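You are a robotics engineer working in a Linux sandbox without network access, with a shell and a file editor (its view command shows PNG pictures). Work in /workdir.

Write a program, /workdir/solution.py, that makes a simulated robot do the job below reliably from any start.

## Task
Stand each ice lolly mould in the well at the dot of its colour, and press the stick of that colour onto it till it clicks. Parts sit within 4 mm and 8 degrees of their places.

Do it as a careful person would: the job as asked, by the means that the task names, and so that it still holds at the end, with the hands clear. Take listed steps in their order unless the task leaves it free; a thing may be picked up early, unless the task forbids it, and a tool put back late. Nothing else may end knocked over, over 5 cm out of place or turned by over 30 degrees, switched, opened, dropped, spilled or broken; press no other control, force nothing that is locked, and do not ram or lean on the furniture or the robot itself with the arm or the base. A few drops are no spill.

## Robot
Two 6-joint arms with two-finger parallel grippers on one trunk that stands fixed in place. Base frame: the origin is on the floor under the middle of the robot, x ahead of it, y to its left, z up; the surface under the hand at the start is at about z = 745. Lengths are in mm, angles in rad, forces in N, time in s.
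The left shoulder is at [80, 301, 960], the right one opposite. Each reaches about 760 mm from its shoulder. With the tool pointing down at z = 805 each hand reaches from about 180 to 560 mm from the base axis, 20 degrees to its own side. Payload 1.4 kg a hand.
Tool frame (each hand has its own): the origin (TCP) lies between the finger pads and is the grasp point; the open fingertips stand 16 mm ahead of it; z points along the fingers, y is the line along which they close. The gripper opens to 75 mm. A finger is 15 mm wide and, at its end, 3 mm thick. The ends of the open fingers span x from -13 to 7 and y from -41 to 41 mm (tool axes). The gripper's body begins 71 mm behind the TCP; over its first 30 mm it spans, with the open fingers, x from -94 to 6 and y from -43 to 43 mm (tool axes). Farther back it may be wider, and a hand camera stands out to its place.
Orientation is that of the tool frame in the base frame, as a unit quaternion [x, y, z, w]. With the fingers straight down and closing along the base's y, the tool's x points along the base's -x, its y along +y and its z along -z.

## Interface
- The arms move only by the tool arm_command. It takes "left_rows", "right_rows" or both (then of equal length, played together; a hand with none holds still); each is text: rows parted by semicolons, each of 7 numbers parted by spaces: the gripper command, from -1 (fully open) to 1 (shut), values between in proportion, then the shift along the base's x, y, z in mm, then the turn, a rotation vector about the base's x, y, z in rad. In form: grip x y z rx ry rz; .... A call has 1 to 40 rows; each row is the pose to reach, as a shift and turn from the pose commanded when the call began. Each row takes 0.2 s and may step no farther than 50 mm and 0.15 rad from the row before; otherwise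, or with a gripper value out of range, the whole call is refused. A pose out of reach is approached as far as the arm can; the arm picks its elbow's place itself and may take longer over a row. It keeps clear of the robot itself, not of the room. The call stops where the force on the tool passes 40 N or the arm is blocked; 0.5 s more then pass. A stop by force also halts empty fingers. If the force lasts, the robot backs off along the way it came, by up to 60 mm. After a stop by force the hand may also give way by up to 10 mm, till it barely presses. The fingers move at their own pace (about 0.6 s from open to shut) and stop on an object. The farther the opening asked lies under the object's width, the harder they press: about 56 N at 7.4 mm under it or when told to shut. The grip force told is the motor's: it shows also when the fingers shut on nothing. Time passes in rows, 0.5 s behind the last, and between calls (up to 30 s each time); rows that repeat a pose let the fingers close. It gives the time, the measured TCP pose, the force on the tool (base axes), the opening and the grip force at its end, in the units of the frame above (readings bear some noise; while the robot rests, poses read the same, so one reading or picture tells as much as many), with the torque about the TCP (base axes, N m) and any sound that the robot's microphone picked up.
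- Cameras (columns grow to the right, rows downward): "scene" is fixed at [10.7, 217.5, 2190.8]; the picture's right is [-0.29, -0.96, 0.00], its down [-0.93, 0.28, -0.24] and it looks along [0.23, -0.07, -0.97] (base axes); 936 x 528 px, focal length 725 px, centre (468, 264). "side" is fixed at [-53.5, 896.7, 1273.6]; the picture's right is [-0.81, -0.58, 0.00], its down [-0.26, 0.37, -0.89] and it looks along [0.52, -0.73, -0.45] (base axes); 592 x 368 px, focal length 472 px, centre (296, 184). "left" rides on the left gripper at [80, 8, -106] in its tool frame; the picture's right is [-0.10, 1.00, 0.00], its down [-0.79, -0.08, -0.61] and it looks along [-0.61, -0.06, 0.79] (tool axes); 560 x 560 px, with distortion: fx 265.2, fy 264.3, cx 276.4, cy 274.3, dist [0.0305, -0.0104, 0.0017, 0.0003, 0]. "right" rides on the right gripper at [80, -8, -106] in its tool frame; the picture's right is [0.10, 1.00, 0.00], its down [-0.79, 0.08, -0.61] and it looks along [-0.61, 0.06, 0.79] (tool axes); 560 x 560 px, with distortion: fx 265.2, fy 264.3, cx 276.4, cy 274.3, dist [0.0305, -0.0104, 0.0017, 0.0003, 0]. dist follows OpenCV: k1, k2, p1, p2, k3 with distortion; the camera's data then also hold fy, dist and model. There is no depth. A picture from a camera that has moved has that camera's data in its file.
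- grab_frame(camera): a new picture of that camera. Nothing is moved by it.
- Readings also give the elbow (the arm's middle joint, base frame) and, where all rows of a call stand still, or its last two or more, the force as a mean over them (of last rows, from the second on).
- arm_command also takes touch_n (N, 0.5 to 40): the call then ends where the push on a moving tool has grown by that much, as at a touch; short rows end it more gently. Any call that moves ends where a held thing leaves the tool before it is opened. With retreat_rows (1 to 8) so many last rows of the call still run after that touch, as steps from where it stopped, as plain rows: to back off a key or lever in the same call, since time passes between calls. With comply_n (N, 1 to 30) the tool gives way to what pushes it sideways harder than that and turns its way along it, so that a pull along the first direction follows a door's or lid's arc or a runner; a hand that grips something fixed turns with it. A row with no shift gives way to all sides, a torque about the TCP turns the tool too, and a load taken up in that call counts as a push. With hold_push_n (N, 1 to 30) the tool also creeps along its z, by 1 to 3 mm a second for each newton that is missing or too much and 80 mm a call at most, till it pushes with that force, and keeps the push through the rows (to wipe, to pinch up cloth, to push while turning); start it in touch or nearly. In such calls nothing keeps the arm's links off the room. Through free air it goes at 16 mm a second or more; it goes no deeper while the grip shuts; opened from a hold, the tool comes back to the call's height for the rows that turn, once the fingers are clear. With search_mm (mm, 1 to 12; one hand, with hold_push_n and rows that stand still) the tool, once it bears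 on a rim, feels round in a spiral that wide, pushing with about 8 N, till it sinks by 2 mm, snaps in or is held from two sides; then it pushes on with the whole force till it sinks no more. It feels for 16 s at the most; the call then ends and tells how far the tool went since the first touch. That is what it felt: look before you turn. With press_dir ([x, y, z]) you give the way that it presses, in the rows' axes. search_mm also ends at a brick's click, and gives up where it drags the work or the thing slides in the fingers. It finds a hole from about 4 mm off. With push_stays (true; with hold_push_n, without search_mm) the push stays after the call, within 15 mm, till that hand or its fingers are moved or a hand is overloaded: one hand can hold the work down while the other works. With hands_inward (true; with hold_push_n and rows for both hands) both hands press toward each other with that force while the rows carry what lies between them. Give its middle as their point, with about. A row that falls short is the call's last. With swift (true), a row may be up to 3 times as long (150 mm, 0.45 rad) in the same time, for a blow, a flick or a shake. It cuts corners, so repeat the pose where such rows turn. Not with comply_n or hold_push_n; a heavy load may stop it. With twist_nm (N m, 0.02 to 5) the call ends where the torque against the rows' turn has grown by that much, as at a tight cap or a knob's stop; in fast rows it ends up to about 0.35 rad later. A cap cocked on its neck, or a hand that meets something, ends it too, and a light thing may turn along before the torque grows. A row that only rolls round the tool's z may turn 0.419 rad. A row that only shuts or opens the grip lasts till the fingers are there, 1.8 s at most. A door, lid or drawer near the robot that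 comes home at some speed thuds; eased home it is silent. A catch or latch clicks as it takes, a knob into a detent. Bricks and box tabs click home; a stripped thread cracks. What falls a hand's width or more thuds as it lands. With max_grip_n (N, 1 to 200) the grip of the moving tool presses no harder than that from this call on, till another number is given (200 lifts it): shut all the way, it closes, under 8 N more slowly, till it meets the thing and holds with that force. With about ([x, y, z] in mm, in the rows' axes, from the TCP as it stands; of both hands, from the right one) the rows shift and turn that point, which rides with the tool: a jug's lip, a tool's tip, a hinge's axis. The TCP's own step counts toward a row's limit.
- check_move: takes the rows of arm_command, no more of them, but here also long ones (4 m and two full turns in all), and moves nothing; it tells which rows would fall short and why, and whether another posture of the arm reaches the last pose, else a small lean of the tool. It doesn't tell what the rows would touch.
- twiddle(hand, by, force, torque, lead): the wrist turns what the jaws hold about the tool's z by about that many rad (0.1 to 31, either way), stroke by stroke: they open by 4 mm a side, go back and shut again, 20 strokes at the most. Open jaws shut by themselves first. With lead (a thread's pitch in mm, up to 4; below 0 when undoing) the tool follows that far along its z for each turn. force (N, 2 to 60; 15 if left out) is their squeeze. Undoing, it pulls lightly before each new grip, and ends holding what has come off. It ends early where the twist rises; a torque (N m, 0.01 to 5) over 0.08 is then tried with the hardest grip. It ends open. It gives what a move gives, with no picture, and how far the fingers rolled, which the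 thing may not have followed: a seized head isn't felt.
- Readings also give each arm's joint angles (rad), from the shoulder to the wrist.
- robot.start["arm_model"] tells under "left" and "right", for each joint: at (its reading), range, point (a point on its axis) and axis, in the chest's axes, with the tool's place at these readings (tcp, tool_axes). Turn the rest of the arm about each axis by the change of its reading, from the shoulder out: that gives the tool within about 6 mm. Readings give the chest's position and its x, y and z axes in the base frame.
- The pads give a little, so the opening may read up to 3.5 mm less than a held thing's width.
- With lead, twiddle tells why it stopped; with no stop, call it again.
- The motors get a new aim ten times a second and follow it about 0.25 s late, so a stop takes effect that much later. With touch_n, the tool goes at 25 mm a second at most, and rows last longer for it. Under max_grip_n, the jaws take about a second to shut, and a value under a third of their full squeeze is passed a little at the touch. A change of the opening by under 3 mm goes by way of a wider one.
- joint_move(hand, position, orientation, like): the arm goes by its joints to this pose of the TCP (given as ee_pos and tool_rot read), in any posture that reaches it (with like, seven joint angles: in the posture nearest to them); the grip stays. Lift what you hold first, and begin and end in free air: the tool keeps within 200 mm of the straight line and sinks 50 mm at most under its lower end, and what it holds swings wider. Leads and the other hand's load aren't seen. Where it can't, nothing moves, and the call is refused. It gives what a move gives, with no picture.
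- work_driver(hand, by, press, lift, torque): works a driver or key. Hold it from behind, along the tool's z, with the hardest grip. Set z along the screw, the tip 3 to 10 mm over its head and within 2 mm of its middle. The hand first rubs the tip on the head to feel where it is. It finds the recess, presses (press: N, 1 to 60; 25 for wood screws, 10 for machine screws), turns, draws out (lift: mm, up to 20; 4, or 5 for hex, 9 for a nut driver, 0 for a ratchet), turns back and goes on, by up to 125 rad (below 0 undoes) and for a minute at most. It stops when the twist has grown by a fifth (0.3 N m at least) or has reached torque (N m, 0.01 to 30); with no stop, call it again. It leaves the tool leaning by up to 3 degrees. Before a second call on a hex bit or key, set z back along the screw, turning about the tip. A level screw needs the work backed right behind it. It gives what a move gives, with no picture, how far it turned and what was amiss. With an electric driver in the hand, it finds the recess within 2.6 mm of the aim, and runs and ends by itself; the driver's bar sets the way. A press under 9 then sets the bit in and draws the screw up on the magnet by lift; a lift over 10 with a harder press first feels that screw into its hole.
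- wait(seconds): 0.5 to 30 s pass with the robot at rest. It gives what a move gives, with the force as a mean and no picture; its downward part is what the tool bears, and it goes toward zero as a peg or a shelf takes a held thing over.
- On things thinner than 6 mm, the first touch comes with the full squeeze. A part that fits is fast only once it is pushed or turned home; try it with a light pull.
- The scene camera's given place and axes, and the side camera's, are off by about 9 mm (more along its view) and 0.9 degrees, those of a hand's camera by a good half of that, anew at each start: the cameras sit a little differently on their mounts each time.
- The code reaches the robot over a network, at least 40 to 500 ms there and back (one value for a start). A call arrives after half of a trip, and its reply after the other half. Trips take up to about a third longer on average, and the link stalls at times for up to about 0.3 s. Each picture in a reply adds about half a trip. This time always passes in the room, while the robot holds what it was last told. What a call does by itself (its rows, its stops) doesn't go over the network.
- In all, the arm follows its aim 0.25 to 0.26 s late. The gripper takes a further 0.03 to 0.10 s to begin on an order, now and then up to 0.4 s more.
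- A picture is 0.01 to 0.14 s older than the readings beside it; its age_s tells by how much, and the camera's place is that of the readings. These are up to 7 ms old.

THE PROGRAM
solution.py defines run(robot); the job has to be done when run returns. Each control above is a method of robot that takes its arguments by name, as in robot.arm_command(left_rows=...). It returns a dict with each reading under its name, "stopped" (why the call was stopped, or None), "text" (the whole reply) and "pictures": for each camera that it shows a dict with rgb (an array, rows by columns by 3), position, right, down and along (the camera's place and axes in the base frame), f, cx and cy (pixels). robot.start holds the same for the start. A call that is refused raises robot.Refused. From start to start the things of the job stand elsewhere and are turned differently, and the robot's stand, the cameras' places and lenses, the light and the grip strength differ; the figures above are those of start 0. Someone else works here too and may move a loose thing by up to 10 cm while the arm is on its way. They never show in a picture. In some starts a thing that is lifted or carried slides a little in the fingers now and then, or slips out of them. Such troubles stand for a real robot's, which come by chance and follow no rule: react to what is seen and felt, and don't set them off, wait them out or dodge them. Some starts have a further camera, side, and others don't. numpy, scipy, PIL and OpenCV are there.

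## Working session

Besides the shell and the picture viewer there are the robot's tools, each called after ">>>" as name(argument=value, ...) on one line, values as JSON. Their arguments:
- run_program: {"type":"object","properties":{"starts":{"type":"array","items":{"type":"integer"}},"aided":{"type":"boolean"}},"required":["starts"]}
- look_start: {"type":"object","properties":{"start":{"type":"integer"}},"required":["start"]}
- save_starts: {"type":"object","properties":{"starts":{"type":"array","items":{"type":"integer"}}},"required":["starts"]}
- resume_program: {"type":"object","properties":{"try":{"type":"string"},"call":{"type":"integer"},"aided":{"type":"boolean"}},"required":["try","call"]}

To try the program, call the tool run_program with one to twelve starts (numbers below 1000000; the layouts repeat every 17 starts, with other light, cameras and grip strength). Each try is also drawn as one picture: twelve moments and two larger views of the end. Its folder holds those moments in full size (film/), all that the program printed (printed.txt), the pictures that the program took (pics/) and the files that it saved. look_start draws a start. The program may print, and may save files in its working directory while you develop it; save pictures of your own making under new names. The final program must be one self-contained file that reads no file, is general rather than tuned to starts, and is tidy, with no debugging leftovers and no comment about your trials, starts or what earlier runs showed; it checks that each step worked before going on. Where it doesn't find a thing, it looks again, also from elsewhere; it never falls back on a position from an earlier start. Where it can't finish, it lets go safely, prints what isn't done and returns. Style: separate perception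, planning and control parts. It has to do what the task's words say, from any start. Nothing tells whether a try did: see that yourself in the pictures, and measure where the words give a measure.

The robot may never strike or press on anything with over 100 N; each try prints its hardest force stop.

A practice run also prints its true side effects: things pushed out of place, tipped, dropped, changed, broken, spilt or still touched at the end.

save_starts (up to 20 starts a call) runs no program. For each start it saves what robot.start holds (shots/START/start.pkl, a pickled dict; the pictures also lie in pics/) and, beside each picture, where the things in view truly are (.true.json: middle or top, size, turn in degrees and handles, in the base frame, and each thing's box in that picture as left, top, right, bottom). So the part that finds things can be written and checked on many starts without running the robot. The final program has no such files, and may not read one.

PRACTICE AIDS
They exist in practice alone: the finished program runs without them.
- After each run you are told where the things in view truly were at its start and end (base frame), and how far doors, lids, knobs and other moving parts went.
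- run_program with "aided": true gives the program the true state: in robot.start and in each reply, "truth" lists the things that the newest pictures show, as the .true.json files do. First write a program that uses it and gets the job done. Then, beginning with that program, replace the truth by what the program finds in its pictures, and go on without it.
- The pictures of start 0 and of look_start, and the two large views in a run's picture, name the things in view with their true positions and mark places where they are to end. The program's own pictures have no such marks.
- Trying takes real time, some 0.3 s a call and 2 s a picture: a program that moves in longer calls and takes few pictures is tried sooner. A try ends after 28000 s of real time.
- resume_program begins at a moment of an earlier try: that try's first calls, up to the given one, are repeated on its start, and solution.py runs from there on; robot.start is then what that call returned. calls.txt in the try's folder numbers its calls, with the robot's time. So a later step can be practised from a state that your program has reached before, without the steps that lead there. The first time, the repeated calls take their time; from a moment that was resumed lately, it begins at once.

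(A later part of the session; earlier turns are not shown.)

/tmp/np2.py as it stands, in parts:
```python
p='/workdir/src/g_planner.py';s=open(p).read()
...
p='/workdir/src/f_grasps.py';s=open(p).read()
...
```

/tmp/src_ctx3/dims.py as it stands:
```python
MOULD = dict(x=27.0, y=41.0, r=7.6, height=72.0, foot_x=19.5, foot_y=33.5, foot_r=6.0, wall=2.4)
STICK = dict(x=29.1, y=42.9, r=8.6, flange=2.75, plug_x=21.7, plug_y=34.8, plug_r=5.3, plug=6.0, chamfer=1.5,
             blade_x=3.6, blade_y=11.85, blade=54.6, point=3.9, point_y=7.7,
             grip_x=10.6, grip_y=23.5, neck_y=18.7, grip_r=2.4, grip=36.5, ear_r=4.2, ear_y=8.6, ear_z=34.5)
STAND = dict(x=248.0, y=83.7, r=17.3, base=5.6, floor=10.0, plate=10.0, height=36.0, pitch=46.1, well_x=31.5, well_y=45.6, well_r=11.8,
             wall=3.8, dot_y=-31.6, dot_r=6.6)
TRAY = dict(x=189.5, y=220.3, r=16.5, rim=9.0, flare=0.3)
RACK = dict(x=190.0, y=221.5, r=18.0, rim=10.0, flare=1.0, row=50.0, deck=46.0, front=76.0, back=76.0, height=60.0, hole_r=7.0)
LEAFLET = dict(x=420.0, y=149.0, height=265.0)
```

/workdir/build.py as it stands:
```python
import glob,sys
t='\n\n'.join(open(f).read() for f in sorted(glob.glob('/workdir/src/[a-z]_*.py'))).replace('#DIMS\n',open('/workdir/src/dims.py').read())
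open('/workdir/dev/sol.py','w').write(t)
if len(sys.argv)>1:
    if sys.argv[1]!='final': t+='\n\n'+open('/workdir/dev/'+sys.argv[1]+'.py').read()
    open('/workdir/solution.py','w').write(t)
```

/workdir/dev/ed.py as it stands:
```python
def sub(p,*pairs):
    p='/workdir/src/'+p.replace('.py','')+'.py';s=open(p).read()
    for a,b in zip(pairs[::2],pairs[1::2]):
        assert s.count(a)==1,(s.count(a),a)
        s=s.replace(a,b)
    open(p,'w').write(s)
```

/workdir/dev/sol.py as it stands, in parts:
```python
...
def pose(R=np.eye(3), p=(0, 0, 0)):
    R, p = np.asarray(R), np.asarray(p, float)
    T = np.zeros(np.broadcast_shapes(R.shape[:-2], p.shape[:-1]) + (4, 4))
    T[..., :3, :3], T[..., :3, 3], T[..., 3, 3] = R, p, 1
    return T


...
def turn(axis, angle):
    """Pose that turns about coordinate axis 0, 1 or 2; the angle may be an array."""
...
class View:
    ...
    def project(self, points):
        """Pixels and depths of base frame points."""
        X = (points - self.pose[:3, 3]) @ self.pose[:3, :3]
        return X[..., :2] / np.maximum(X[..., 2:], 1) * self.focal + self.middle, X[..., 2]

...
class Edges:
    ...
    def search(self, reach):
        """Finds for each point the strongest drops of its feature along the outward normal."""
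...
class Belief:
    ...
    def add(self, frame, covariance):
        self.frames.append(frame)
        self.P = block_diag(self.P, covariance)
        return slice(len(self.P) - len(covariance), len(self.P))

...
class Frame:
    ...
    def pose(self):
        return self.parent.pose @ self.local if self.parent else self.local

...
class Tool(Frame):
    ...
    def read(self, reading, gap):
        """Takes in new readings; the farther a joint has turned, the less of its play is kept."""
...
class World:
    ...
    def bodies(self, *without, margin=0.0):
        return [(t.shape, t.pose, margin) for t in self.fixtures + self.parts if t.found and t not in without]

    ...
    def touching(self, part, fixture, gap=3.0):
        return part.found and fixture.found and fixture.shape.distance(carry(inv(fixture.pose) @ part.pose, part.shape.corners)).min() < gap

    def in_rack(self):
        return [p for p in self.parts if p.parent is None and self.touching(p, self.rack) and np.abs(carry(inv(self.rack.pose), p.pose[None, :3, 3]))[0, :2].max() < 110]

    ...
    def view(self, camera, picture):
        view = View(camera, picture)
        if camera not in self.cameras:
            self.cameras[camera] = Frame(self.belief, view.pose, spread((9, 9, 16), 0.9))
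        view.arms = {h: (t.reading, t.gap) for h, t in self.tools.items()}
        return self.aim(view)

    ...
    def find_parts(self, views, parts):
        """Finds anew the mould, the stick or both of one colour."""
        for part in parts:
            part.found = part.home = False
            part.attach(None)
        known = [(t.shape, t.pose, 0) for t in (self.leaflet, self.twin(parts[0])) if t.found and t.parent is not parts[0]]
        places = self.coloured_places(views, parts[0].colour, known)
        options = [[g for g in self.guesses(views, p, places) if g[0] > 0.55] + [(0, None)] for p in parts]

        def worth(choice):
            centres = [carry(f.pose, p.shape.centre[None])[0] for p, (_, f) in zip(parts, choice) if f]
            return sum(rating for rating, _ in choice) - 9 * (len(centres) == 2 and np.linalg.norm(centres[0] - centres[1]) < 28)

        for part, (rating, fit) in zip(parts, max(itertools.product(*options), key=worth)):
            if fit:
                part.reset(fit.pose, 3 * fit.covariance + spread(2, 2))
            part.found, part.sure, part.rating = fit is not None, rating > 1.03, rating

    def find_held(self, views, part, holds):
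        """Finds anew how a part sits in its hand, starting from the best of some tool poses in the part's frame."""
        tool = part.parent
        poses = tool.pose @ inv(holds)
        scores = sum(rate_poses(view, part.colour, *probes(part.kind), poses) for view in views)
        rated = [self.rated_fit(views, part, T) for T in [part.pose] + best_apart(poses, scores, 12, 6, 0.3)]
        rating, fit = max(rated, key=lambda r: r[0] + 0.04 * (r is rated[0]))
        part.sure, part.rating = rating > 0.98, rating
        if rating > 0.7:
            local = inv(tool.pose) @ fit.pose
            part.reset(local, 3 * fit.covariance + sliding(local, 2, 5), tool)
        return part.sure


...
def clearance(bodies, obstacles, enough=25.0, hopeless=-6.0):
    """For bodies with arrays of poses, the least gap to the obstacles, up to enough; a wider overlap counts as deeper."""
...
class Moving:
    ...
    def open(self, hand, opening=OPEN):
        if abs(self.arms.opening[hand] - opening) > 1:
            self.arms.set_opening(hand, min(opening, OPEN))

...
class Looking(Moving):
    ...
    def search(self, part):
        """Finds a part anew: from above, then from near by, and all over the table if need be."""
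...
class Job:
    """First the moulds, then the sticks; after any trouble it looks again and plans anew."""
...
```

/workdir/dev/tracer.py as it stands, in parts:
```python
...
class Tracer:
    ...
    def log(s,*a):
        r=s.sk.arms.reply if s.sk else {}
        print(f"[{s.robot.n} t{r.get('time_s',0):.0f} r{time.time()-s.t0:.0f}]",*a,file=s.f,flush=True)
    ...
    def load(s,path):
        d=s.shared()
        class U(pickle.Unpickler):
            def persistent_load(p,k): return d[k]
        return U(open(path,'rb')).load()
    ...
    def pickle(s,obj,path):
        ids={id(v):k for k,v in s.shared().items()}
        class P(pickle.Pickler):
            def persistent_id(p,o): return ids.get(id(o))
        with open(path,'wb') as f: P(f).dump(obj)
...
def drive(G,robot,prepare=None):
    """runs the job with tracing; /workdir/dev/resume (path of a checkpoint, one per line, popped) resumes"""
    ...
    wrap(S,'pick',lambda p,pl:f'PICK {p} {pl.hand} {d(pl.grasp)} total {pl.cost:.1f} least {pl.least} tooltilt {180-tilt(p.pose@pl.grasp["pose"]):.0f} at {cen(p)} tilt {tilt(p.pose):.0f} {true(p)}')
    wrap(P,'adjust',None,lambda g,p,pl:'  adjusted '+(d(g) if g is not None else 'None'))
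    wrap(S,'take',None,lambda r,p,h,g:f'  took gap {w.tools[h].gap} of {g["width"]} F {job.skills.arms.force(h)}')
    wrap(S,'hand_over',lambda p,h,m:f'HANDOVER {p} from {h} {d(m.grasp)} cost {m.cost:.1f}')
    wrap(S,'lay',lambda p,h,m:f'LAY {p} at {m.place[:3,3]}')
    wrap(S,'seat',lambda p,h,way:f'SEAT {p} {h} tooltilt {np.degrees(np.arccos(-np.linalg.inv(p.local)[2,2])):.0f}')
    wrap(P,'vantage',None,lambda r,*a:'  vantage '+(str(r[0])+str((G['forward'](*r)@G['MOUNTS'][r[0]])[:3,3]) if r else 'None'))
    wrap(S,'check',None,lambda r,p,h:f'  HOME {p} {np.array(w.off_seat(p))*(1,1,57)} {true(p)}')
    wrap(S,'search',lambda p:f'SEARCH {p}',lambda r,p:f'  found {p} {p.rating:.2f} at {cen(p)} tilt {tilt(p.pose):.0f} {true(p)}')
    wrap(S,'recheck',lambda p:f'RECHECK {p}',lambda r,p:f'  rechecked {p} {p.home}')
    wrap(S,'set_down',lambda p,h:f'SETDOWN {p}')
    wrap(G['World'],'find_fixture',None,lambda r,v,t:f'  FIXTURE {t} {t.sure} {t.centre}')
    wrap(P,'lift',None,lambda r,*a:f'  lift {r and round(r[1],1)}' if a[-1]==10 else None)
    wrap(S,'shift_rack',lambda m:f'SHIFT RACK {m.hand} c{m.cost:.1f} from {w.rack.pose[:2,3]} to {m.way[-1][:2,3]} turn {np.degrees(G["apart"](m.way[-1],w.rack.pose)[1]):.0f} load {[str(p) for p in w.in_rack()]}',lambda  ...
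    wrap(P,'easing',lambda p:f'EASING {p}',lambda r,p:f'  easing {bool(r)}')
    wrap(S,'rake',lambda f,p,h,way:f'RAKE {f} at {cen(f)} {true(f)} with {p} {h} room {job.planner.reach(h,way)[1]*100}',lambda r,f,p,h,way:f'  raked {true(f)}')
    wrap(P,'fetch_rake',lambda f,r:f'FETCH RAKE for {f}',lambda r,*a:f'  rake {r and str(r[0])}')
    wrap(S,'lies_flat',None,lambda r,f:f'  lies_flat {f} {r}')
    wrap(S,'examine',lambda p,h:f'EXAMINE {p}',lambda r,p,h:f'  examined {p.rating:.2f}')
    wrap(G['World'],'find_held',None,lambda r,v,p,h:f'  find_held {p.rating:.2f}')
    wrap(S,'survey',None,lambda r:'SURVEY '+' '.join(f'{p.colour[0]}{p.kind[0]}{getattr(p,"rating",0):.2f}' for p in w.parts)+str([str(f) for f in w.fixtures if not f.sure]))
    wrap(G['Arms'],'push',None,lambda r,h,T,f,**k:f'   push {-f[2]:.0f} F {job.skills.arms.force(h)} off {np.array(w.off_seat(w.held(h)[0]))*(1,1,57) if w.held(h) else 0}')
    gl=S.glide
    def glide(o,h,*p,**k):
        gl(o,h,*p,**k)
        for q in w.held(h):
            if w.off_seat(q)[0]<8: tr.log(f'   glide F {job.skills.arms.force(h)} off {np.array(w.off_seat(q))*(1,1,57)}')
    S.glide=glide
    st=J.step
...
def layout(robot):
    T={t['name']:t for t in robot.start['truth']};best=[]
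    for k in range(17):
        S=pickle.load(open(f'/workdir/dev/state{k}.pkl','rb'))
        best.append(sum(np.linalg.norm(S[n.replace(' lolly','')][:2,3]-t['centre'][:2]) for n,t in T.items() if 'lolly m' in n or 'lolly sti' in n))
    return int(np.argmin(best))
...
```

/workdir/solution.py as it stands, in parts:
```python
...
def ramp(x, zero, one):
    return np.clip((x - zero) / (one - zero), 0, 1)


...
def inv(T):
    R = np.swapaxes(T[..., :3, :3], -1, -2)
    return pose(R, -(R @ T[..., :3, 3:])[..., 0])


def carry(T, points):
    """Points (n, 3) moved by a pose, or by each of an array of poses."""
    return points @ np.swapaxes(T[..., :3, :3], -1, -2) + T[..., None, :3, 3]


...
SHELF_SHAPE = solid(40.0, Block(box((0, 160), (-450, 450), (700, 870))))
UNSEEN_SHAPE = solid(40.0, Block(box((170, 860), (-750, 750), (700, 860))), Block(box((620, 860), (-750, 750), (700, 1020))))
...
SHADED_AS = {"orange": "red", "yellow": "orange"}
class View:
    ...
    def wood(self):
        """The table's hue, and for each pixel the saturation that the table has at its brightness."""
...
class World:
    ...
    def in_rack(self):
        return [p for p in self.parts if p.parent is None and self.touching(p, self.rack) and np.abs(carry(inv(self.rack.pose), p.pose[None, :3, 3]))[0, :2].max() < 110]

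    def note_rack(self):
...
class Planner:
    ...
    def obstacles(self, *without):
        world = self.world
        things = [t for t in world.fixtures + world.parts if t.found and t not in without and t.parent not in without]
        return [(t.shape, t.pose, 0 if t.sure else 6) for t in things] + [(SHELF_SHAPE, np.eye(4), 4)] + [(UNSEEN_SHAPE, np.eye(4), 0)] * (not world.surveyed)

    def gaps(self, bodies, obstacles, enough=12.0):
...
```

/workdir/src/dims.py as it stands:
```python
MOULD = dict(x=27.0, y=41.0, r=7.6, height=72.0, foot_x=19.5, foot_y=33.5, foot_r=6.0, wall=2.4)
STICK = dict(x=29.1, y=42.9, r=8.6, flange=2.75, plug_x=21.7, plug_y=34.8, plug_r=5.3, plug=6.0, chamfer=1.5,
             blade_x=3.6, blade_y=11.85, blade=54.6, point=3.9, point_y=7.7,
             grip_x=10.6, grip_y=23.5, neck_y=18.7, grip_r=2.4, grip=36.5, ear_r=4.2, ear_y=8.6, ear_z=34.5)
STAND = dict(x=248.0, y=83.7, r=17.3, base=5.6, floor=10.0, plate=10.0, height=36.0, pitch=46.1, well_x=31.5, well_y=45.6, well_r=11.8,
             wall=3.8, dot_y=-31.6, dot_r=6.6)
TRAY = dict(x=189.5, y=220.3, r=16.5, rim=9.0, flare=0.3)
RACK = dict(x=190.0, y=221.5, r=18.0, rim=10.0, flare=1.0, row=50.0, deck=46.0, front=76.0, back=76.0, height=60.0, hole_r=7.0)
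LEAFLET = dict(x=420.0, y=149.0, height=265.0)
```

```bash
cd /workdir/dev; cat ed.py; python3 - <<'E'
from ed import sub
sub('e_world',"part.found, part.sure, part.rating = fit is not None, rating > 1.03, rating","part.found, part.sure = fit is not None, rating > 1.03",
 "part.sure, part.rating = rating > 0.98, rating","part.sure = rating > 0.98")
t=open('tracer.py').read()
t=t.replace("{p.rating:.2f}","{p.sure}").replace("""{getattr(p,"rating",0):.2f}""","{int(p.sure)}")
open('tracer.py','w').write(t)
E
cat > w_move.py <<'E'
import sys
sys.path.insert(0,'/workdir/dev')
import tracer
def run(robot):
    def prepare(job,tr):
        w=job.world;rng=np.random.default_rng(tracer.layout(tr.robot));n=Counter()
        def corrupt(things):
            lead=things[0]
            for _ in range(400):
                a,r=rng.uniform(0,6.28),rng.uniform(35,100);c=lead.centre*(1,1,0)
                M=pose(p=c+(r*np.cos(a),r*np.sin(a),0))@turn(2,rng.uniform(-.35,.35))@pose(p=-c)
                skip=things+[p for p in w.parts if p.parent is not None]+([w.tray] if lead.kind=='mould' else [])
                if clearance([(t.shape,(M@t.pose)[None],0) for t in things],w.bodies(*skip)).min()>2 and (M@lead.pose)[0,3]<640:
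                    for t in things: t.local=M@t.local
                    return tr.log(f'CORRUPT {[str(t) for t in things]} by {r*np.cos(a):.0f} {r*np.sin(a):.0f}')
            tr.log('no corruption possible',str(lead))
        ch=Job.choose
        def choose(j,parts):
            r=ch(j,parts);p=r[0];k=sum(q.home for q in w.parts)
            if r[1] and k in (0,3,5,8) and not n[k]:
                n[k]=1
                if p in w.in_rack(): corrupt([w.rack]+w.in_rack())
                elif k==3 and w.touching(p,w.tray): corrupt([w.tray]+[q for q in w.parts if q.parent is None and w.touching(q,w.tray)])
                else: corrupt([p])
                r=ch(j,[p])
            return r
        Job.choose=choose
        co=Job.carry_on
        def carry_on(j,part,hand):
            k=sum(q.home for q in w.parts)
            if k in (1,6) and not n[k]:
                n[k]=1;corrupt([w.stand])
            return co(j,part,hand)
        Job.carry_on=carry_on
    tracer.drive(globals(),robot,prepare)
E
cd ..; python3 build.py w_move; cat > dev/unused.py <<'E'
import ast,re,sys
t=open('/workdir/dev/sol.py').read();tree=ast.parse(t)
names=set()
for n in ast.walk(tree):
    if isinstance(n,(ast.FunctionDef,ast.ClassDef)): names.add(n.name)
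    if isinstance(n,ast.Attribute) and isinstance(n.ctx,ast.Store): names.add(n.attr)
    if isinstance(n,ast.alias): names.add(n.asname or n.name)
for n in tree.body:
    if isinstance(n,ast.Assign):
        for x in ast.walk(n):
            if isinstance(x,ast.Name) and isinstance(x.ctx,ast.Store): names.add(x.id)
loads=set()
for n in ast.walk(tree):
    if isinstance(n,ast.Name) and isinstance(n.ctx,ast.Load): loads.add(n.id)
    if isinstance(n,ast.Attribute) and isinstance(n.ctx,ast.Load): loads.add(n.attr)
print('never read:',sorted(names-loads))
for f in ast.walk(tree):
    if isinstance(f,ast.FunctionDef):
        st={x.id for x in ast.walk(f) if isinstance(x,ast.Name) and isinstance(x.ctx,ast.Store)}|{a.arg for a in f.args.args}
        ld={x.id for x in ast.walk(f) if isinstance(x,ast.Name) and isinstance(x.ctx,ast.Load)}
        if st-ld-{'_','self'}: print(f.name,st-ld-{'_','self'})
for d in ('MOULD','STICK','STAND','TRAY','RACK','LEAFLET'):
    m=re.search(d+r' = dict\((.*?)\)\n',t,re.S)
    print(d,[k for k in re.findall(r'(\w+)=',m.group(1)) if f'"{k}"' not in t])
print('long lines',sum(len(l)>150 for l in t.split('\n')),max(map(len,t.split('\n'))))
E
python3 dev/unused.py; cat src/c_vision.py
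```

```text
def sub(p,*pairs):
    p='/workdir/src/'+p.replace('.py','')+'.py';s=open(p).read()
    for a,b in zip(pairs[::2],pairs[1::2]):
        assert s.count(a)==1,(s.count(a),a)
        s=s.replace(a,b)
    open(p,'w').write(s)
never read: ['__str__']
__init__ {'middle'}
MOULD []
STICK []
STAND []
TRAY []
RACK []
LEAFLET []
long lines 3 169
# ======================================================================================
# Perception: pictures, and fitting shapes to them
# ======================================================================================

HUE_RANGES = {"red": (-22, -12, 12, 17), "orange": (13, 18, 31, 37), "yellow": (35, 40, 60, 70),
              "green": (62, 75, 135, 150), "teal": (150, 160, 185, 193), "blue": (188, 196, 230, 245)}
SHADED_AS = {"orange": "red", "yellow": "orange"}


class View:
    """A picture, freed of distortion, with maps that tell how much each pixel shows a feature."""

    def __init__(self, camera, picture):
        self.camera, self.rgb = camera, picture["rgb"]
        self.focal = np.array([picture["f"], picture.get("fy", picture["f"])])
        self.middle = np.array([picture["cx"], picture["cy"]]) - 0.5
        if "dist" in picture:
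            K = np.array([[self.focal[0], 0, self.middle[0]], [0, self.focal[1], self.middle[1]], [0, 0, 1]])
            maps = cv2.initUndistortRectifyMap(K, np.array(picture["dist"], float), None, K, self.rgb.shape[1::-1], cv2.CV_32FC1)
            self.rgb = cv2.remap(self.rgb, *maps, cv2.INTER_CUBIC, borderMode=cv2.BORDER_REPLICATE)
        axes = np.stack([picture["right"], picture["down"], picture["along"]], 1)
        self.pose = pose(Rotation.from_matrix(axes).as_matrix(), picture["position"])
        self.size = np.array(self.rgb.shape[1::-1])
        self.robot = []
        self.maps = {}

    def project(self, points):
        """Pixels and depths of base frame points."""
        X = (points - self.pose[:3, 3]) @ self.pose[:3, :3]
        return X[..., :2] / np.maximum(X[..., 2:], 1) * self.focal + self.middle, X[..., 2]

    def shows(self, points, border=3):
        pixels, depth = self.project(points)
        return (depth > 20) & (pixels >= border).all(-1) & (pixels <= self.size - 1 - border).all(-1)

    def rays(self, pixels):
        flat = (np.asarray(pixels, float) - self.middle) / self.focal
        return np.concatenate([flat, np.ones_like(flat[..., :1])], -1) @ self.pose[:3, :3].T

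    def at_height(self, pixels, z):
        rays = self.rays(pixels)
        return self.pose[:3, 3] + rays * (z - self.pose[2, 3]) / np.minimum(rays[..., 2:], -1e-3)

    def scale(self, point):
        """Pixels for each mm at that point."""
        return self.focal[0] / max(self.project(point)[1], 30)

    @cached_property
    def masked(self):
        return footprint(self, self.robot) > 0

    @cached_property
    def smooth(self):
        return cv2.GaussianBlur(self.rgb.astype(np.float32), (0, 0), 0.6)

    @cached_property
    def hsv(self):
        hue, saturation, value = cv2.split(cv2.cvtColor(self.smooth, cv2.COLOR_RGB2HSV))
        return (hue + 60) % 360 - 60, saturation, value

    @cached_property
    def wood(self):
        """The table's hue, and for each pixel the saturation that the table has at its brightness."""
        hue, saturation, value = (c[::3, ::3].ravel() for c in self.hsv)
        wooden = (hue > 24) & (hue < 42) & (saturation > 0.25) & (saturation < 0.8) & (value > 60)
        level, tint = 1.0, 32.0
        usual = lambda v: np.interp(v, (0, 60, 110, 160, 210, 255), (0.9, 0.82, 0.7, 0.55, 0.43, 0.32))
        if wooden.mean() > 0.04:
            tint = float(np.median(hue[wooden]))
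            level = float(np.clip(np.median(saturation[wooden] / usual(value[wooden])), 0.75, 1.3))
        table = np.minimum(level * usual(np.arange(256)), 0.88).astype(np.float32)
        return tint, table[self.hsv[2].astype(np.uint8)]

    def cast(self, colour):
        """How strongly the light alone tints white and grey things with a colour's hue."""
        hue, saturation, value = (c[::3, ::3] for c in self.hsv)
        a, _, _, d = HUE_RANGES[colour]
        tinted = np.where((hue > a) & (hue < d), saturation, 0)[(saturation < 0.33) & (value > 70)]
        return 1.0 if colour == "orange" else max(0.04, np.percentile(np.append(tinted, 0), 93))

    def feature(self, name):
        if name not in self.maps:
            self.maps[name] = self.compute(name).astype(np.float32)
        return self.maps[name]

    def compute(self, name):
        hue, saturation, value = self.hsv
        if name == "light":
            return 2.0 * np.log(self.smooth @ np.float32([0.3, 0.5, 0.2]) + 30)
        if name == "dark":
            return ramp(value, 150, 40) * ramp(saturation * value, 55, 25)
        if name.startswith("maybe "):
            colour = name[6:]
            shaded = self.feature(SHADED_AS.get(colour, colour)) * ramp(value, 170, 120)
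            a, b, c, d = HUE_RANGES[colour]
            glare = ramp(hue, a, b) * ramp(hue, d, c) * ramp(saturation - self.cast(colour), 0.03, 0.1) * ramp(value, 130, 180)
            mirroring_tray = (colour in SHADED_AS) * ramp(hue - self.wood[0], 0, 3) * ramp(hue, 130, 100) * ramp(saturation, 0.3, 0.45) * ramp(value, 180, 140)
            return np.maximum.reduce([self.feature(colour), shaded, glare, mirroring_tray, ramp(value, 50, 25)])
        tint, wood = self.wood
        if name == "pale":
            return ramp(saturation / wood, 0.95, 0.4) * ramp(value, 35, 70)
        a, b, c, d = HUE_RANGES[name]
        if name in ("orange", "yellow"):
            off = hue - tint + 32
            beyond = (saturation - wood) / (1 - wood)
            lean = np.clip((32 - off) / 16 if name == "orange" else (off - 36) / 14, -0.3, 0.5)
            return ramp(off, a, b) * ramp(off, d, c) * ramp(beyond + lean, 0.25, 0.7) * ramp(value, 25, 50)
        strong = ramp(saturation, 0.35, 0.55) if name == "red" else ramp(saturation - self.cast(name), 0.08, 0.28)
        return ramp(hue, a, b) * ramp(hue, d, c) * strong * ramp(saturation * value, 10, 24)


def sample(image, pixels):
    pixels = pixels.astype(np.float32)
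    return cv2.remap(image, pixels[..., 0], pixels[..., 1], cv2.INTER_LINEAR, borderMode=cv2.BORDER_REPLICATE)


def crossings(shape, eye, points, grow=0.0):
    """Where the ray from the eye (0) through each point (1) enters each block; inf if it misses."""
    entry = np.full((len(points), len(shape.blocks)), np.inf)
    rays = points - eye
    ways = unit(rays)
    for k, block in enumerate(shape.blocks):
        to_block = block.centre - eye
        near = np.flatnonzero(to_block @ to_block - (ways @ to_block) ** 2 < (block.radius + 2 * abs(grow)) ** 2)
        if len(near):
            speed = rays[near] @ block.planes[:, :3].T
            t = (grow - block.planes[:, :3] @ eye - block.planes[:, 3]) / np.where(np.abs(speed) < 1e-9, 1e-9, speed)
            first, last = np.where(speed < 0, t, -np.inf).max(1), np.where(speed < 0, np.inf, t).min(1)
            entry[near, k] = np.where((first < last) & (last > 0), first, np.inf)
    return entry


def hidden(view, points, bodies):
    return blocked(view.pose[:3, 3], points, [*bodies, *view.robot])


def blocked(eye, points, bodies):
    """Which points lie behind one of the bodies (shape, pose, margin)."""
    covered = np.zeros(len(points), bool)
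    ways = unit(points - eye)
    for shape, T, margin in bodies:
        to_body = T[:3, :3] @ shape.centre + T[:3, 3] - eye
        near = ~covered & (to_body @ to_body - (ways @ to_body) ** 2 < (shape.radius + 2 * margin) ** 2)
        if near.any():
            back = inv(T)
            local_eye, local = carry(back, eye[None])[0], carry(back, points[near])
            reach = 1 - (3 * margin + 1) / np.linalg.norm(local - local_eye, axis=1)
            covered[near] = crossings(shape, local_eye, local, margin).min(1) < reach
    return covered


class Edges:
    """The edge points of a shape that a view should show, and the edges found near them.

    Bodies may hide the shape, and its outline doesn't show against a twin of its own colour.
    """

    CHOICES = 3

    def __init__(self, view, shape, T, colour, bodies, twins=()):
        self.view = view
        eye = carry(inv(T), view.pose[None, :3, 3])[0]
        sight = unit(eye - shape.points)
        facing1, facing2 = (sight * shape.face1).sum(1), (sight * shape.face2).sum(1)
        keep = np.where(shape.owner < 0, facing1 > 0.15, facing1 * facing2 < 0)
        keep &= view.shows(carry(T, shape.points)) & (np.abs((sight * shape.tangents).sum(1)) < 0.97)
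        index = np.flatnonzero(keep)
        owner = shape.owner[index]
        outside = shape.points[index] + np.where(owner < 0, 0, 0.4)[:, None] * shape.outward[index]
        entry = crossings(shape, eye, outside, -0.05)
        entry[owner[:, None] == np.arange(len(shape.blocks))] = np.inf
        index = index[entry.min(1) > np.where(owner < 0, 0.998, 1e9)]
        index = index[~hidden(view, carry(T, shape.points[index]), bodies)]
        beyond = carry(T, eye + 3 * (shape.points[index] - eye))
        index = index[(shape.owner[index] < 0) | ~blocked(view.pose[:3, 3], beyond, twins)]
        self.points = shape.points[index]
        self.features = np.where(shape.features[index] == "own", colour or "", shape.features[index])
        pixels = view.project(carry(T, self.points))[0]
        along = view.project(carry(T, self.points + 0.1 * shape.tangents[index]))[0] - pixels
        out = view.project(carry(T, self.points + 0.1 * shape.outward[index]))[0] - pixels
        normals = unit(along[:, ::-1] * (1, -1))
        self.normals = normals * np.where((normals * out).sum(1) < 0, -1, 1)[:, None]
        self.pixels = pixels

    def search(self, reach):
        """Finds for each point the strongest drops of its feature along the outward normal."""
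        n = len(self.points)
        steps = np.arange(-reach - 1.5, reach + 1.6, 0.5)
        lines = self.pixels[:, None] + steps[:, None] * self.normals[:, None]
        profile = np.zeros((n, len(steps)), np.float32)
        for name in np.unique(self.features):
            rows = self.features == name
            profile[rows] = sample(self.view.feature(name), lines[rows])
        drop = profile[:, :-4] - profile[:, 4:]
        peak = np.where((drop[:, 1:-1] >= drop[:, :-2]) & (drop[:, 1:-1] > drop[:, 2:]), drop[:, 1:-1], 0)
        best = np.argsort(-peak, 1)[:, :self.CHOICES]
        rows = np.arange(n)[:, None]
        before, at, after = (drop[rows, best + k] for k in range(3))
        self.offsets = steps[best + 3] + 0.25 * (before - after) / np.minimum(before - 2 * at + after, -1e-6)
        self.strength = ramp(peak[rows, best], 0.08, 0.35)
        self.offsets[self.strength == 0] = 0

    def sharpen(self):
        """Moves each edge found to where the colour itself is halfway between its two sides."""
        steps = np.arange(-3, 3.1, 0.5)
        lines = self.pixels[:, None, None] + (self.offsets[..., None] + steps)[..., None] * self.normals[:, None, None]
        colour = sample(self.view.smooth, lines.reshape(len(lines), -1, 2)).reshape(len(lines), -1, len(steps), 3)
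        contrast = colour[:, :, 2] - colour[:, :, -3]
        slope = ((colour[:, :, :-2] - colour[:, :, 2:]) * unit(contrast)[:, :, None]).sum(-1)
        weight = np.maximum(slope - 0.4 * slope.max(-1, keepdims=True), 0) * np.exp(-(steps[1:-1] / 2.5) ** 2)
        self.offsets = self.offsets + (weight * steps[1:-1]).sum(-1) / (weight.sum(-1) + 1e-6)

    def equations(self, T, tolerance):
        """Slopes by a small motion of the shape, misses in pixels, and weights."""
        view = self.view
        relative = inv(view.pose) @ T
        X = carry(relative, self.points)
        flat = X[:, :2] / X[:, 2:]
        moved = ((flat * view.focal + view.middle - self.pixels) * self.normals).sum(1)
        misses = self.offsets - moved[:, None]
        weights = self.strength / (1 + (misses / tolerance) ** 2) ** 2
        rows, choice = np.arange(len(X)), weights.argmax(1)
        pull = self.normals * view.focal / X[:, 2:]
        slope = np.c_[pull, -(pull * flat).sum(1)] @ relative[:3, :3]
        return np.c_[slope, np.cross(self.points, slope)], misses[rows, choice], weights[rows, choice]


class Fit:
    """A shape's pose drawn onto the edges in some views, starting from T and held by a prior.

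    Blur and glare make a thing look a little thicker or thinner, so each kind of edge may swell.
    """

    SWELL = 0.35

    def __init__(self, views, shape, T, covariance, colour=None, bodies=(), twins=(), reaches=(10, 5, 3), prior=None):
        self.pose, self.support, self.count = T, 0.0, 0
        self.information, self.pull = np.zeros((6, 6)), np.zeros(6)
        prior, stiffness = T if prior is None else prior, np.linalg.inv(covariance)
        for reach in reaches:
            self.edges = [e for e in (Edges(v, shape, self.pose, colour, bodies, twins) for v in views) if len(e.points) > 3]
            if not self.edges:
                return
            for edges in self.edges:
                edges.search(reach)
                if reach <= 3:
                    edges.sharpen()
            shading = np.concatenate([e.features == "light" for e in self.edges])
            for tolerance in (reach, 0.7 * reach, 0.5 * reach, 0.4 * reach):
                J, miss, weight = (np.concatenate(x) for x in zip(*(e.equations(self.pose, tolerance) for e in self.edges)))
                weight = weight / (max(1.0, 0.25 * reach) ** 2 * (0.5 + weight.sum() / 150))
                J = np.c_[J, shading, ~shading]
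                H, g = J.T @ (J * weight[:, None]), J.T @ (miss * weight)
                swell = H[:6, 6:] / (np.diag(H)[6:] + self.SWELL ** -2)
                self.information, self.pull = H[:6, :6] - swell @ H[6:, :6], g[:6] - swell @ g[6:]
                step = np.linalg.solve(self.information + stiffness, self.pull + stiffness @ to_vector(inv(self.pose) @ prior))
                self.pose = self.pose @ from_vector(step)
                self.pull = self.pull - self.information @ step
        weights = np.concatenate([e.equations(self.pose, 2.5)[2] for e in self.edges])
        self.support, self.count = float(weights.mean()), len(weights)
        self.covariance = np.linalg.inv(self.information + stiffness)


def spread(mm, degrees):
    """Covariance of a pose from its deviations; each may be one number or three."""
    return np.diag(np.concatenate([np.broadcast_to(mm, 3), rad(np.broadcast_to(degrees, 3))]) ** 2.0)


def paint(canvas, outlines):
    """Fills the convex hull of each set of pixels."""
    for pixels in outlines:
        hull = cv2.convexHull(np.clip(pixels * 16, -1e6, 1e6).astype(np.int32))
        cv2.fillConvexPoly(canvas, hull, 1, cv2.LINE_8, 4)
    return canvas


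def footprint(view, bodies):
    """Mask of the pixels that the bodies cover."""
    canvas = np.zeros(view.size[::-1], np.uint8)
    for shape, T, _ in bodies:
        seen = (view.project(carry(T, block.corners)) for block in shape.blocks)
        paint(canvas, [pixels for pixels, depth in seen if depth.min() > 10])
    return canvas


class Overlap:
    """How well a shape at a pose covers the pixels of its colour, in square mm; a hole is a miss well inside the outline."""

    def __init__(self, view, shape, T, colour, bodies, twins):
        centre = carry(T, shape.centre[None])[0]
        middle, depth = view.project(centre)
        self.hit = self.miss = self.hole = self.stray = 0.0
        if depth < 40:
            return
        cell = max(1.0, 1.5 * view.scale(centre))
        corners = view.project(carry(T, shape.corners))[0]
        low = np.maximum(corners.min(0) - 14 * cell, 0)
        high = np.minimum(corners.max(0) + 14 * cell, view.size - 1)
        if (high - low < 2 * cell).any():
            return
        grid = np.stack(np.meshgrid(*(np.arange(a, b, cell) for a, b in zip(low, high))), -1)
        coloured = sample(view.feature(colour), grid)
        canvas = np.zeros(coloured.shape, np.uint8)
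        paint(canvas, [(view.project(carry(T, b.corners))[0] - low) / cell for b in shape.blocks])
        eye = view.pose[:3, 3]
        rays = view.rays(grid[canvas > 0])
        local = carry(inv(T), np.vstack([eye, eye + rays]))
        entry = crossings(shape, local[0], local[1:]).min(1)
        on = np.isfinite(entry)
        visible = ~hidden(view, eye + rays[on] * entry[on, None], bodies)
        inside, maybe = (image[canvas > 0][on] for image in (coloured, sample(view.feature("maybe " + colour), grid)))
        near = cv2.dilate(canvas, np.ones((3, 3), np.uint8)) > 0
        for twin, twin_pose, _ in twins:
            other = paint(np.zeros_like(canvas), [(view.project(carry(twin_pose, b.corners))[0] - low) / cell for b in twin.blocks])
            near |= cv2.dilate(other, np.ones((5, 5), np.uint8)) > 0
        area = (cell / view.scale(centre)) ** 2
        self.hit = area * float((inside * np.where(visible, 1, 0.6)).sum())
        missing = ramp(maybe, 0.6, 0) * visible
        self.miss = area * float(missing.sum())
        self.hole = area * float((missing * cv2.erode(canvas, np.ones((3, 3), np.uint8))[canvas > 0][on]).sum())
        self.stray = area * float(ramp(coloured[~near], 0.4, 1).sum())

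    @property
    def filled(self):
        return self.hit / (self.hit + self.hole + 0.3 * (self.miss - self.hole) + 1)


def patches(view, colour, excluded):
    """Middles of the patches of a colour, largest first, as pixels."""
    mask = ((view.feature(colour) > 0.5) & (excluded == 0)).astype(np.uint8)
    _, _, stats, middles = cv2.connectedComponentsWithStats(cv2.morphologyEx(mask, cv2.MORPH_CLOSE, np.ones((3, 3), np.uint8)))
    found = []
    for area, middle in zip(stats[1:, cv2.CC_STAT_AREA], middles[1:]):
        point = view.at_height(middle, TABLE_Z + 25)
        if 130 < point[0] < 900 and abs(point[1]) < 900 and area / view.scale(point) ** 2 > 35:
            found.append((area / view.scale(point) ** 2, middle))
    return [middle for _, middle in sorted(found, key=lambda f: -f[0])]


def match_outlines(view, shape, rests, pixel, weights, count):
    """The best poses for a shape near a pixel, out of resting poses that may slide sideways."""
    heights = carry(rests, shape.centre[None])[:, 0, 2]
    anchors = np.array([view.at_height(pixel, z) for z in heights])
    poses = rests.copy()
    poses[:, :2, 3] += anchors[:, :2] - carry(rests, shape.centre[None])[:, 0, :2]
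    cell = max(1.0, 2.0 * view.scale(anchors[0]))
    blocks = [(view.project(carry(poses, b.corners))[0] - pixel) / cell for b in shape.blocks if b.radius > 7]
    half = int(min(max(np.abs(b).max() for b in blocks) + 1, 60))
    slide = int(42 * view.scale(anchors[0]) / cell)
    steps = np.arange(-half - slide, half + slide + 1) * cell
    grid = (np.stack(np.meshgrid(steps, steps), -1) + pixel).astype(np.float32)
    field = cv2.remap(weights, grid[..., 0], grid[..., 1], cv2.INTER_LINEAR, borderValue=-0.2)
    scores = []
    for k in range(len(poses)):
        template = paint(np.zeros((2 * half + 1,) * 2, np.float32), [b[k] + half for b in blocks])
        _, score, _, place = cv2.minMaxLoc(cv2.matchTemplate(field, template, cv2.TM_CCORR))
        poses[k, :3, 3] += view.at_height(pixel + (np.array(place) - slide) * cell, heights[k]) - anchors[k]
        scores.append(score)
    chosen = []
    for k in np.argsort(scores)[::-1]:
        if all(abs(poses[k, :3, 2] @ T[:3, 2]) < 0.93 or poses[k, :3, 2] @ T[:3, 2] < 0 or abs(poses[k, :3, 0] @ T[:3, 0]) < 0.85 for T in chosen):
            chosen.append(poses[k])
            if len(chosen) == count:
                break
    return chosen


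def resting_poses(shape, attitudes):
    """Poses at the origin for each (tilt, roll, height of the lowest point) and every 15 degrees of yaw."""
    poses = []
    for tilt, roll, lowest in attitudes:
        T = turn(1, rad(tilt)) @ turn(2, rad(roll))
        T[2, 3] = TABLE_Z + lowest - carry(T, shape.corners)[:, 2].min()
        poses.append(turn(2, rad(np.arange(0, 360 if tilt % 180 else 180, 15))) @ T)
    return np.concatenate(poses)


def rate_poses(view, feature, inside, outside, poses):
    """For each pose, how much better the inside points show a feature than the outside points."""
    image = cv2.blur(np.where(view.masked, np.float32(0.4), view.feature(feature)), (3, 3))
    scores = []
    for some in np.array_split(poses, len(poses) // 4000 + 1):
        pixels = view.project(carry(some, np.vstack([inside, outside])))[0].astype(np.float32)
        values = cv2.remap(image, pixels[..., 0], pixels[..., 1], cv2.INTER_LINEAR, borderValue=0.4)
        scores.append(values[:, :len(inside)].mean(1) - values[:, len(inside):].sum(1) / max(1, len(outside)))
    return np.concatenate(scores)


def best_apart(poses, scores, count, mm, angle):
    """The best-scoring poses that differ from each other."""
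    chosen = []
    for k in np.argsort(-scores)[:400]:
        if all(d > mm or a > angle for d, a in (apart(T, poses[k]) for T in chosen)):
            chosen.append(poses[k])
            if len(chosen) == count:
                break
    return chosen
```

```bash
cd /workdir/dev; python3 - <<'E'
from ed import sub
sub('c_vision',"""        middle, depth = view.project(centre)
        self.hit = self.miss = self.hole = self.stray = 0.0
        if depth < 40:""","""        self.hit = self.miss = self.hole = self.stray = 0.0
        if view.project(centre)[1] < 40:""")
E
cd ..; python3 build.py w_move; awk 'length>150{print FILENAME": "FNR": "length}' src/*.py; rm -f dev/stop; cp dev/sol.py dev/fallback_025.py
python3 - <<'E'
import pickle,glob
for k in range(34):
    s=pickle.load(open(f'/workdir/shots/{k}/start.pkl','rb'));print(k,'side' in s['pictures'],end='; ')
E
```

```text
src/c_vision.py: 97: 159
src/e_world.py: 85: 169
src/g_planner.py: 42: 158
0 True; 1 True; 2 True; 3 True; 4 True; 5 True; 6 True; 7 True; 8 True; 9 True; 10 True; 11 True; 12 True; 13 True; 14 True; 15 True; 16 True; 17 True; 18 True; 19 True; 20 True; 21 True; 22 True; 23 True; 24 True; 25 True; 26 True; 27 True; 28 True; 29 True; 30 True; 31 True; 32 True; 33 True; 
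```

```bash
cd /workdir/dev; python3 - <<'E'
from ed import sub
sub('c_vision',"""            mirroring_tray = (colour in SHADED_AS) * ramp(hue - self.wood[0], 0, 3) * ramp(hue, 130, 100) * ramp(saturation, 0.3, 0.45) * ramp(value, 180, 140)
""","""            greenish = ramp(hue - self.wood[0], 0, 3) * ramp(hue, 130, 100)
            mirroring_tray = (colour in SHADED_AS) * greenish * ramp(saturation, 0.3, 0.45) * ramp(value, 180, 140)
""")
sub('e_world',"""        return [p for p in self.parts if p.parent is None and self.touching(p, self.rack) and np.abs(carry(inv(self.rack.pose), p.pose[None, :3, 3]))[0, :2].max() < 110]
""","""        touching = [p for p in self.parts if p.parent is None and self.touching(p, self.rack)]
        return [p for p in touching if np.abs((inv(self.rack.pose) @ p.pose)[:2, 3]).max() < 110]
""")
sub('g_planner',"""        return [(t.shape, t.pose, 0 if t.sure else 6) for t in things] + [(SHELF_SHAPE, np.eye(4), 4)] + [(UNSEEN_SHAPE, np.eye(4), 0)] * (not world.surveyed)
""","""        room = [(SHELF_SHAPE, np.eye(4), 4)] + [(UNSEEN_SHAPE, np.eye(4), 0)] * (not world.surveyed)
        return [(t.shape, t.pose, 0 if t.sure else 6) for t in things] + room
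""")
t=open('w_move.py').read()
t=t.replace("        def corrupt(things):","        job.skills.fixed_cameras=['scene']\n        def corrupt(things):")
open('w_move.py','w').write(t)
E
cd ..; python3 build.py w_move; python3 -c "import ast;ast.parse(open('/workdir/solution.py').read())"
```

```text
(no output)
```

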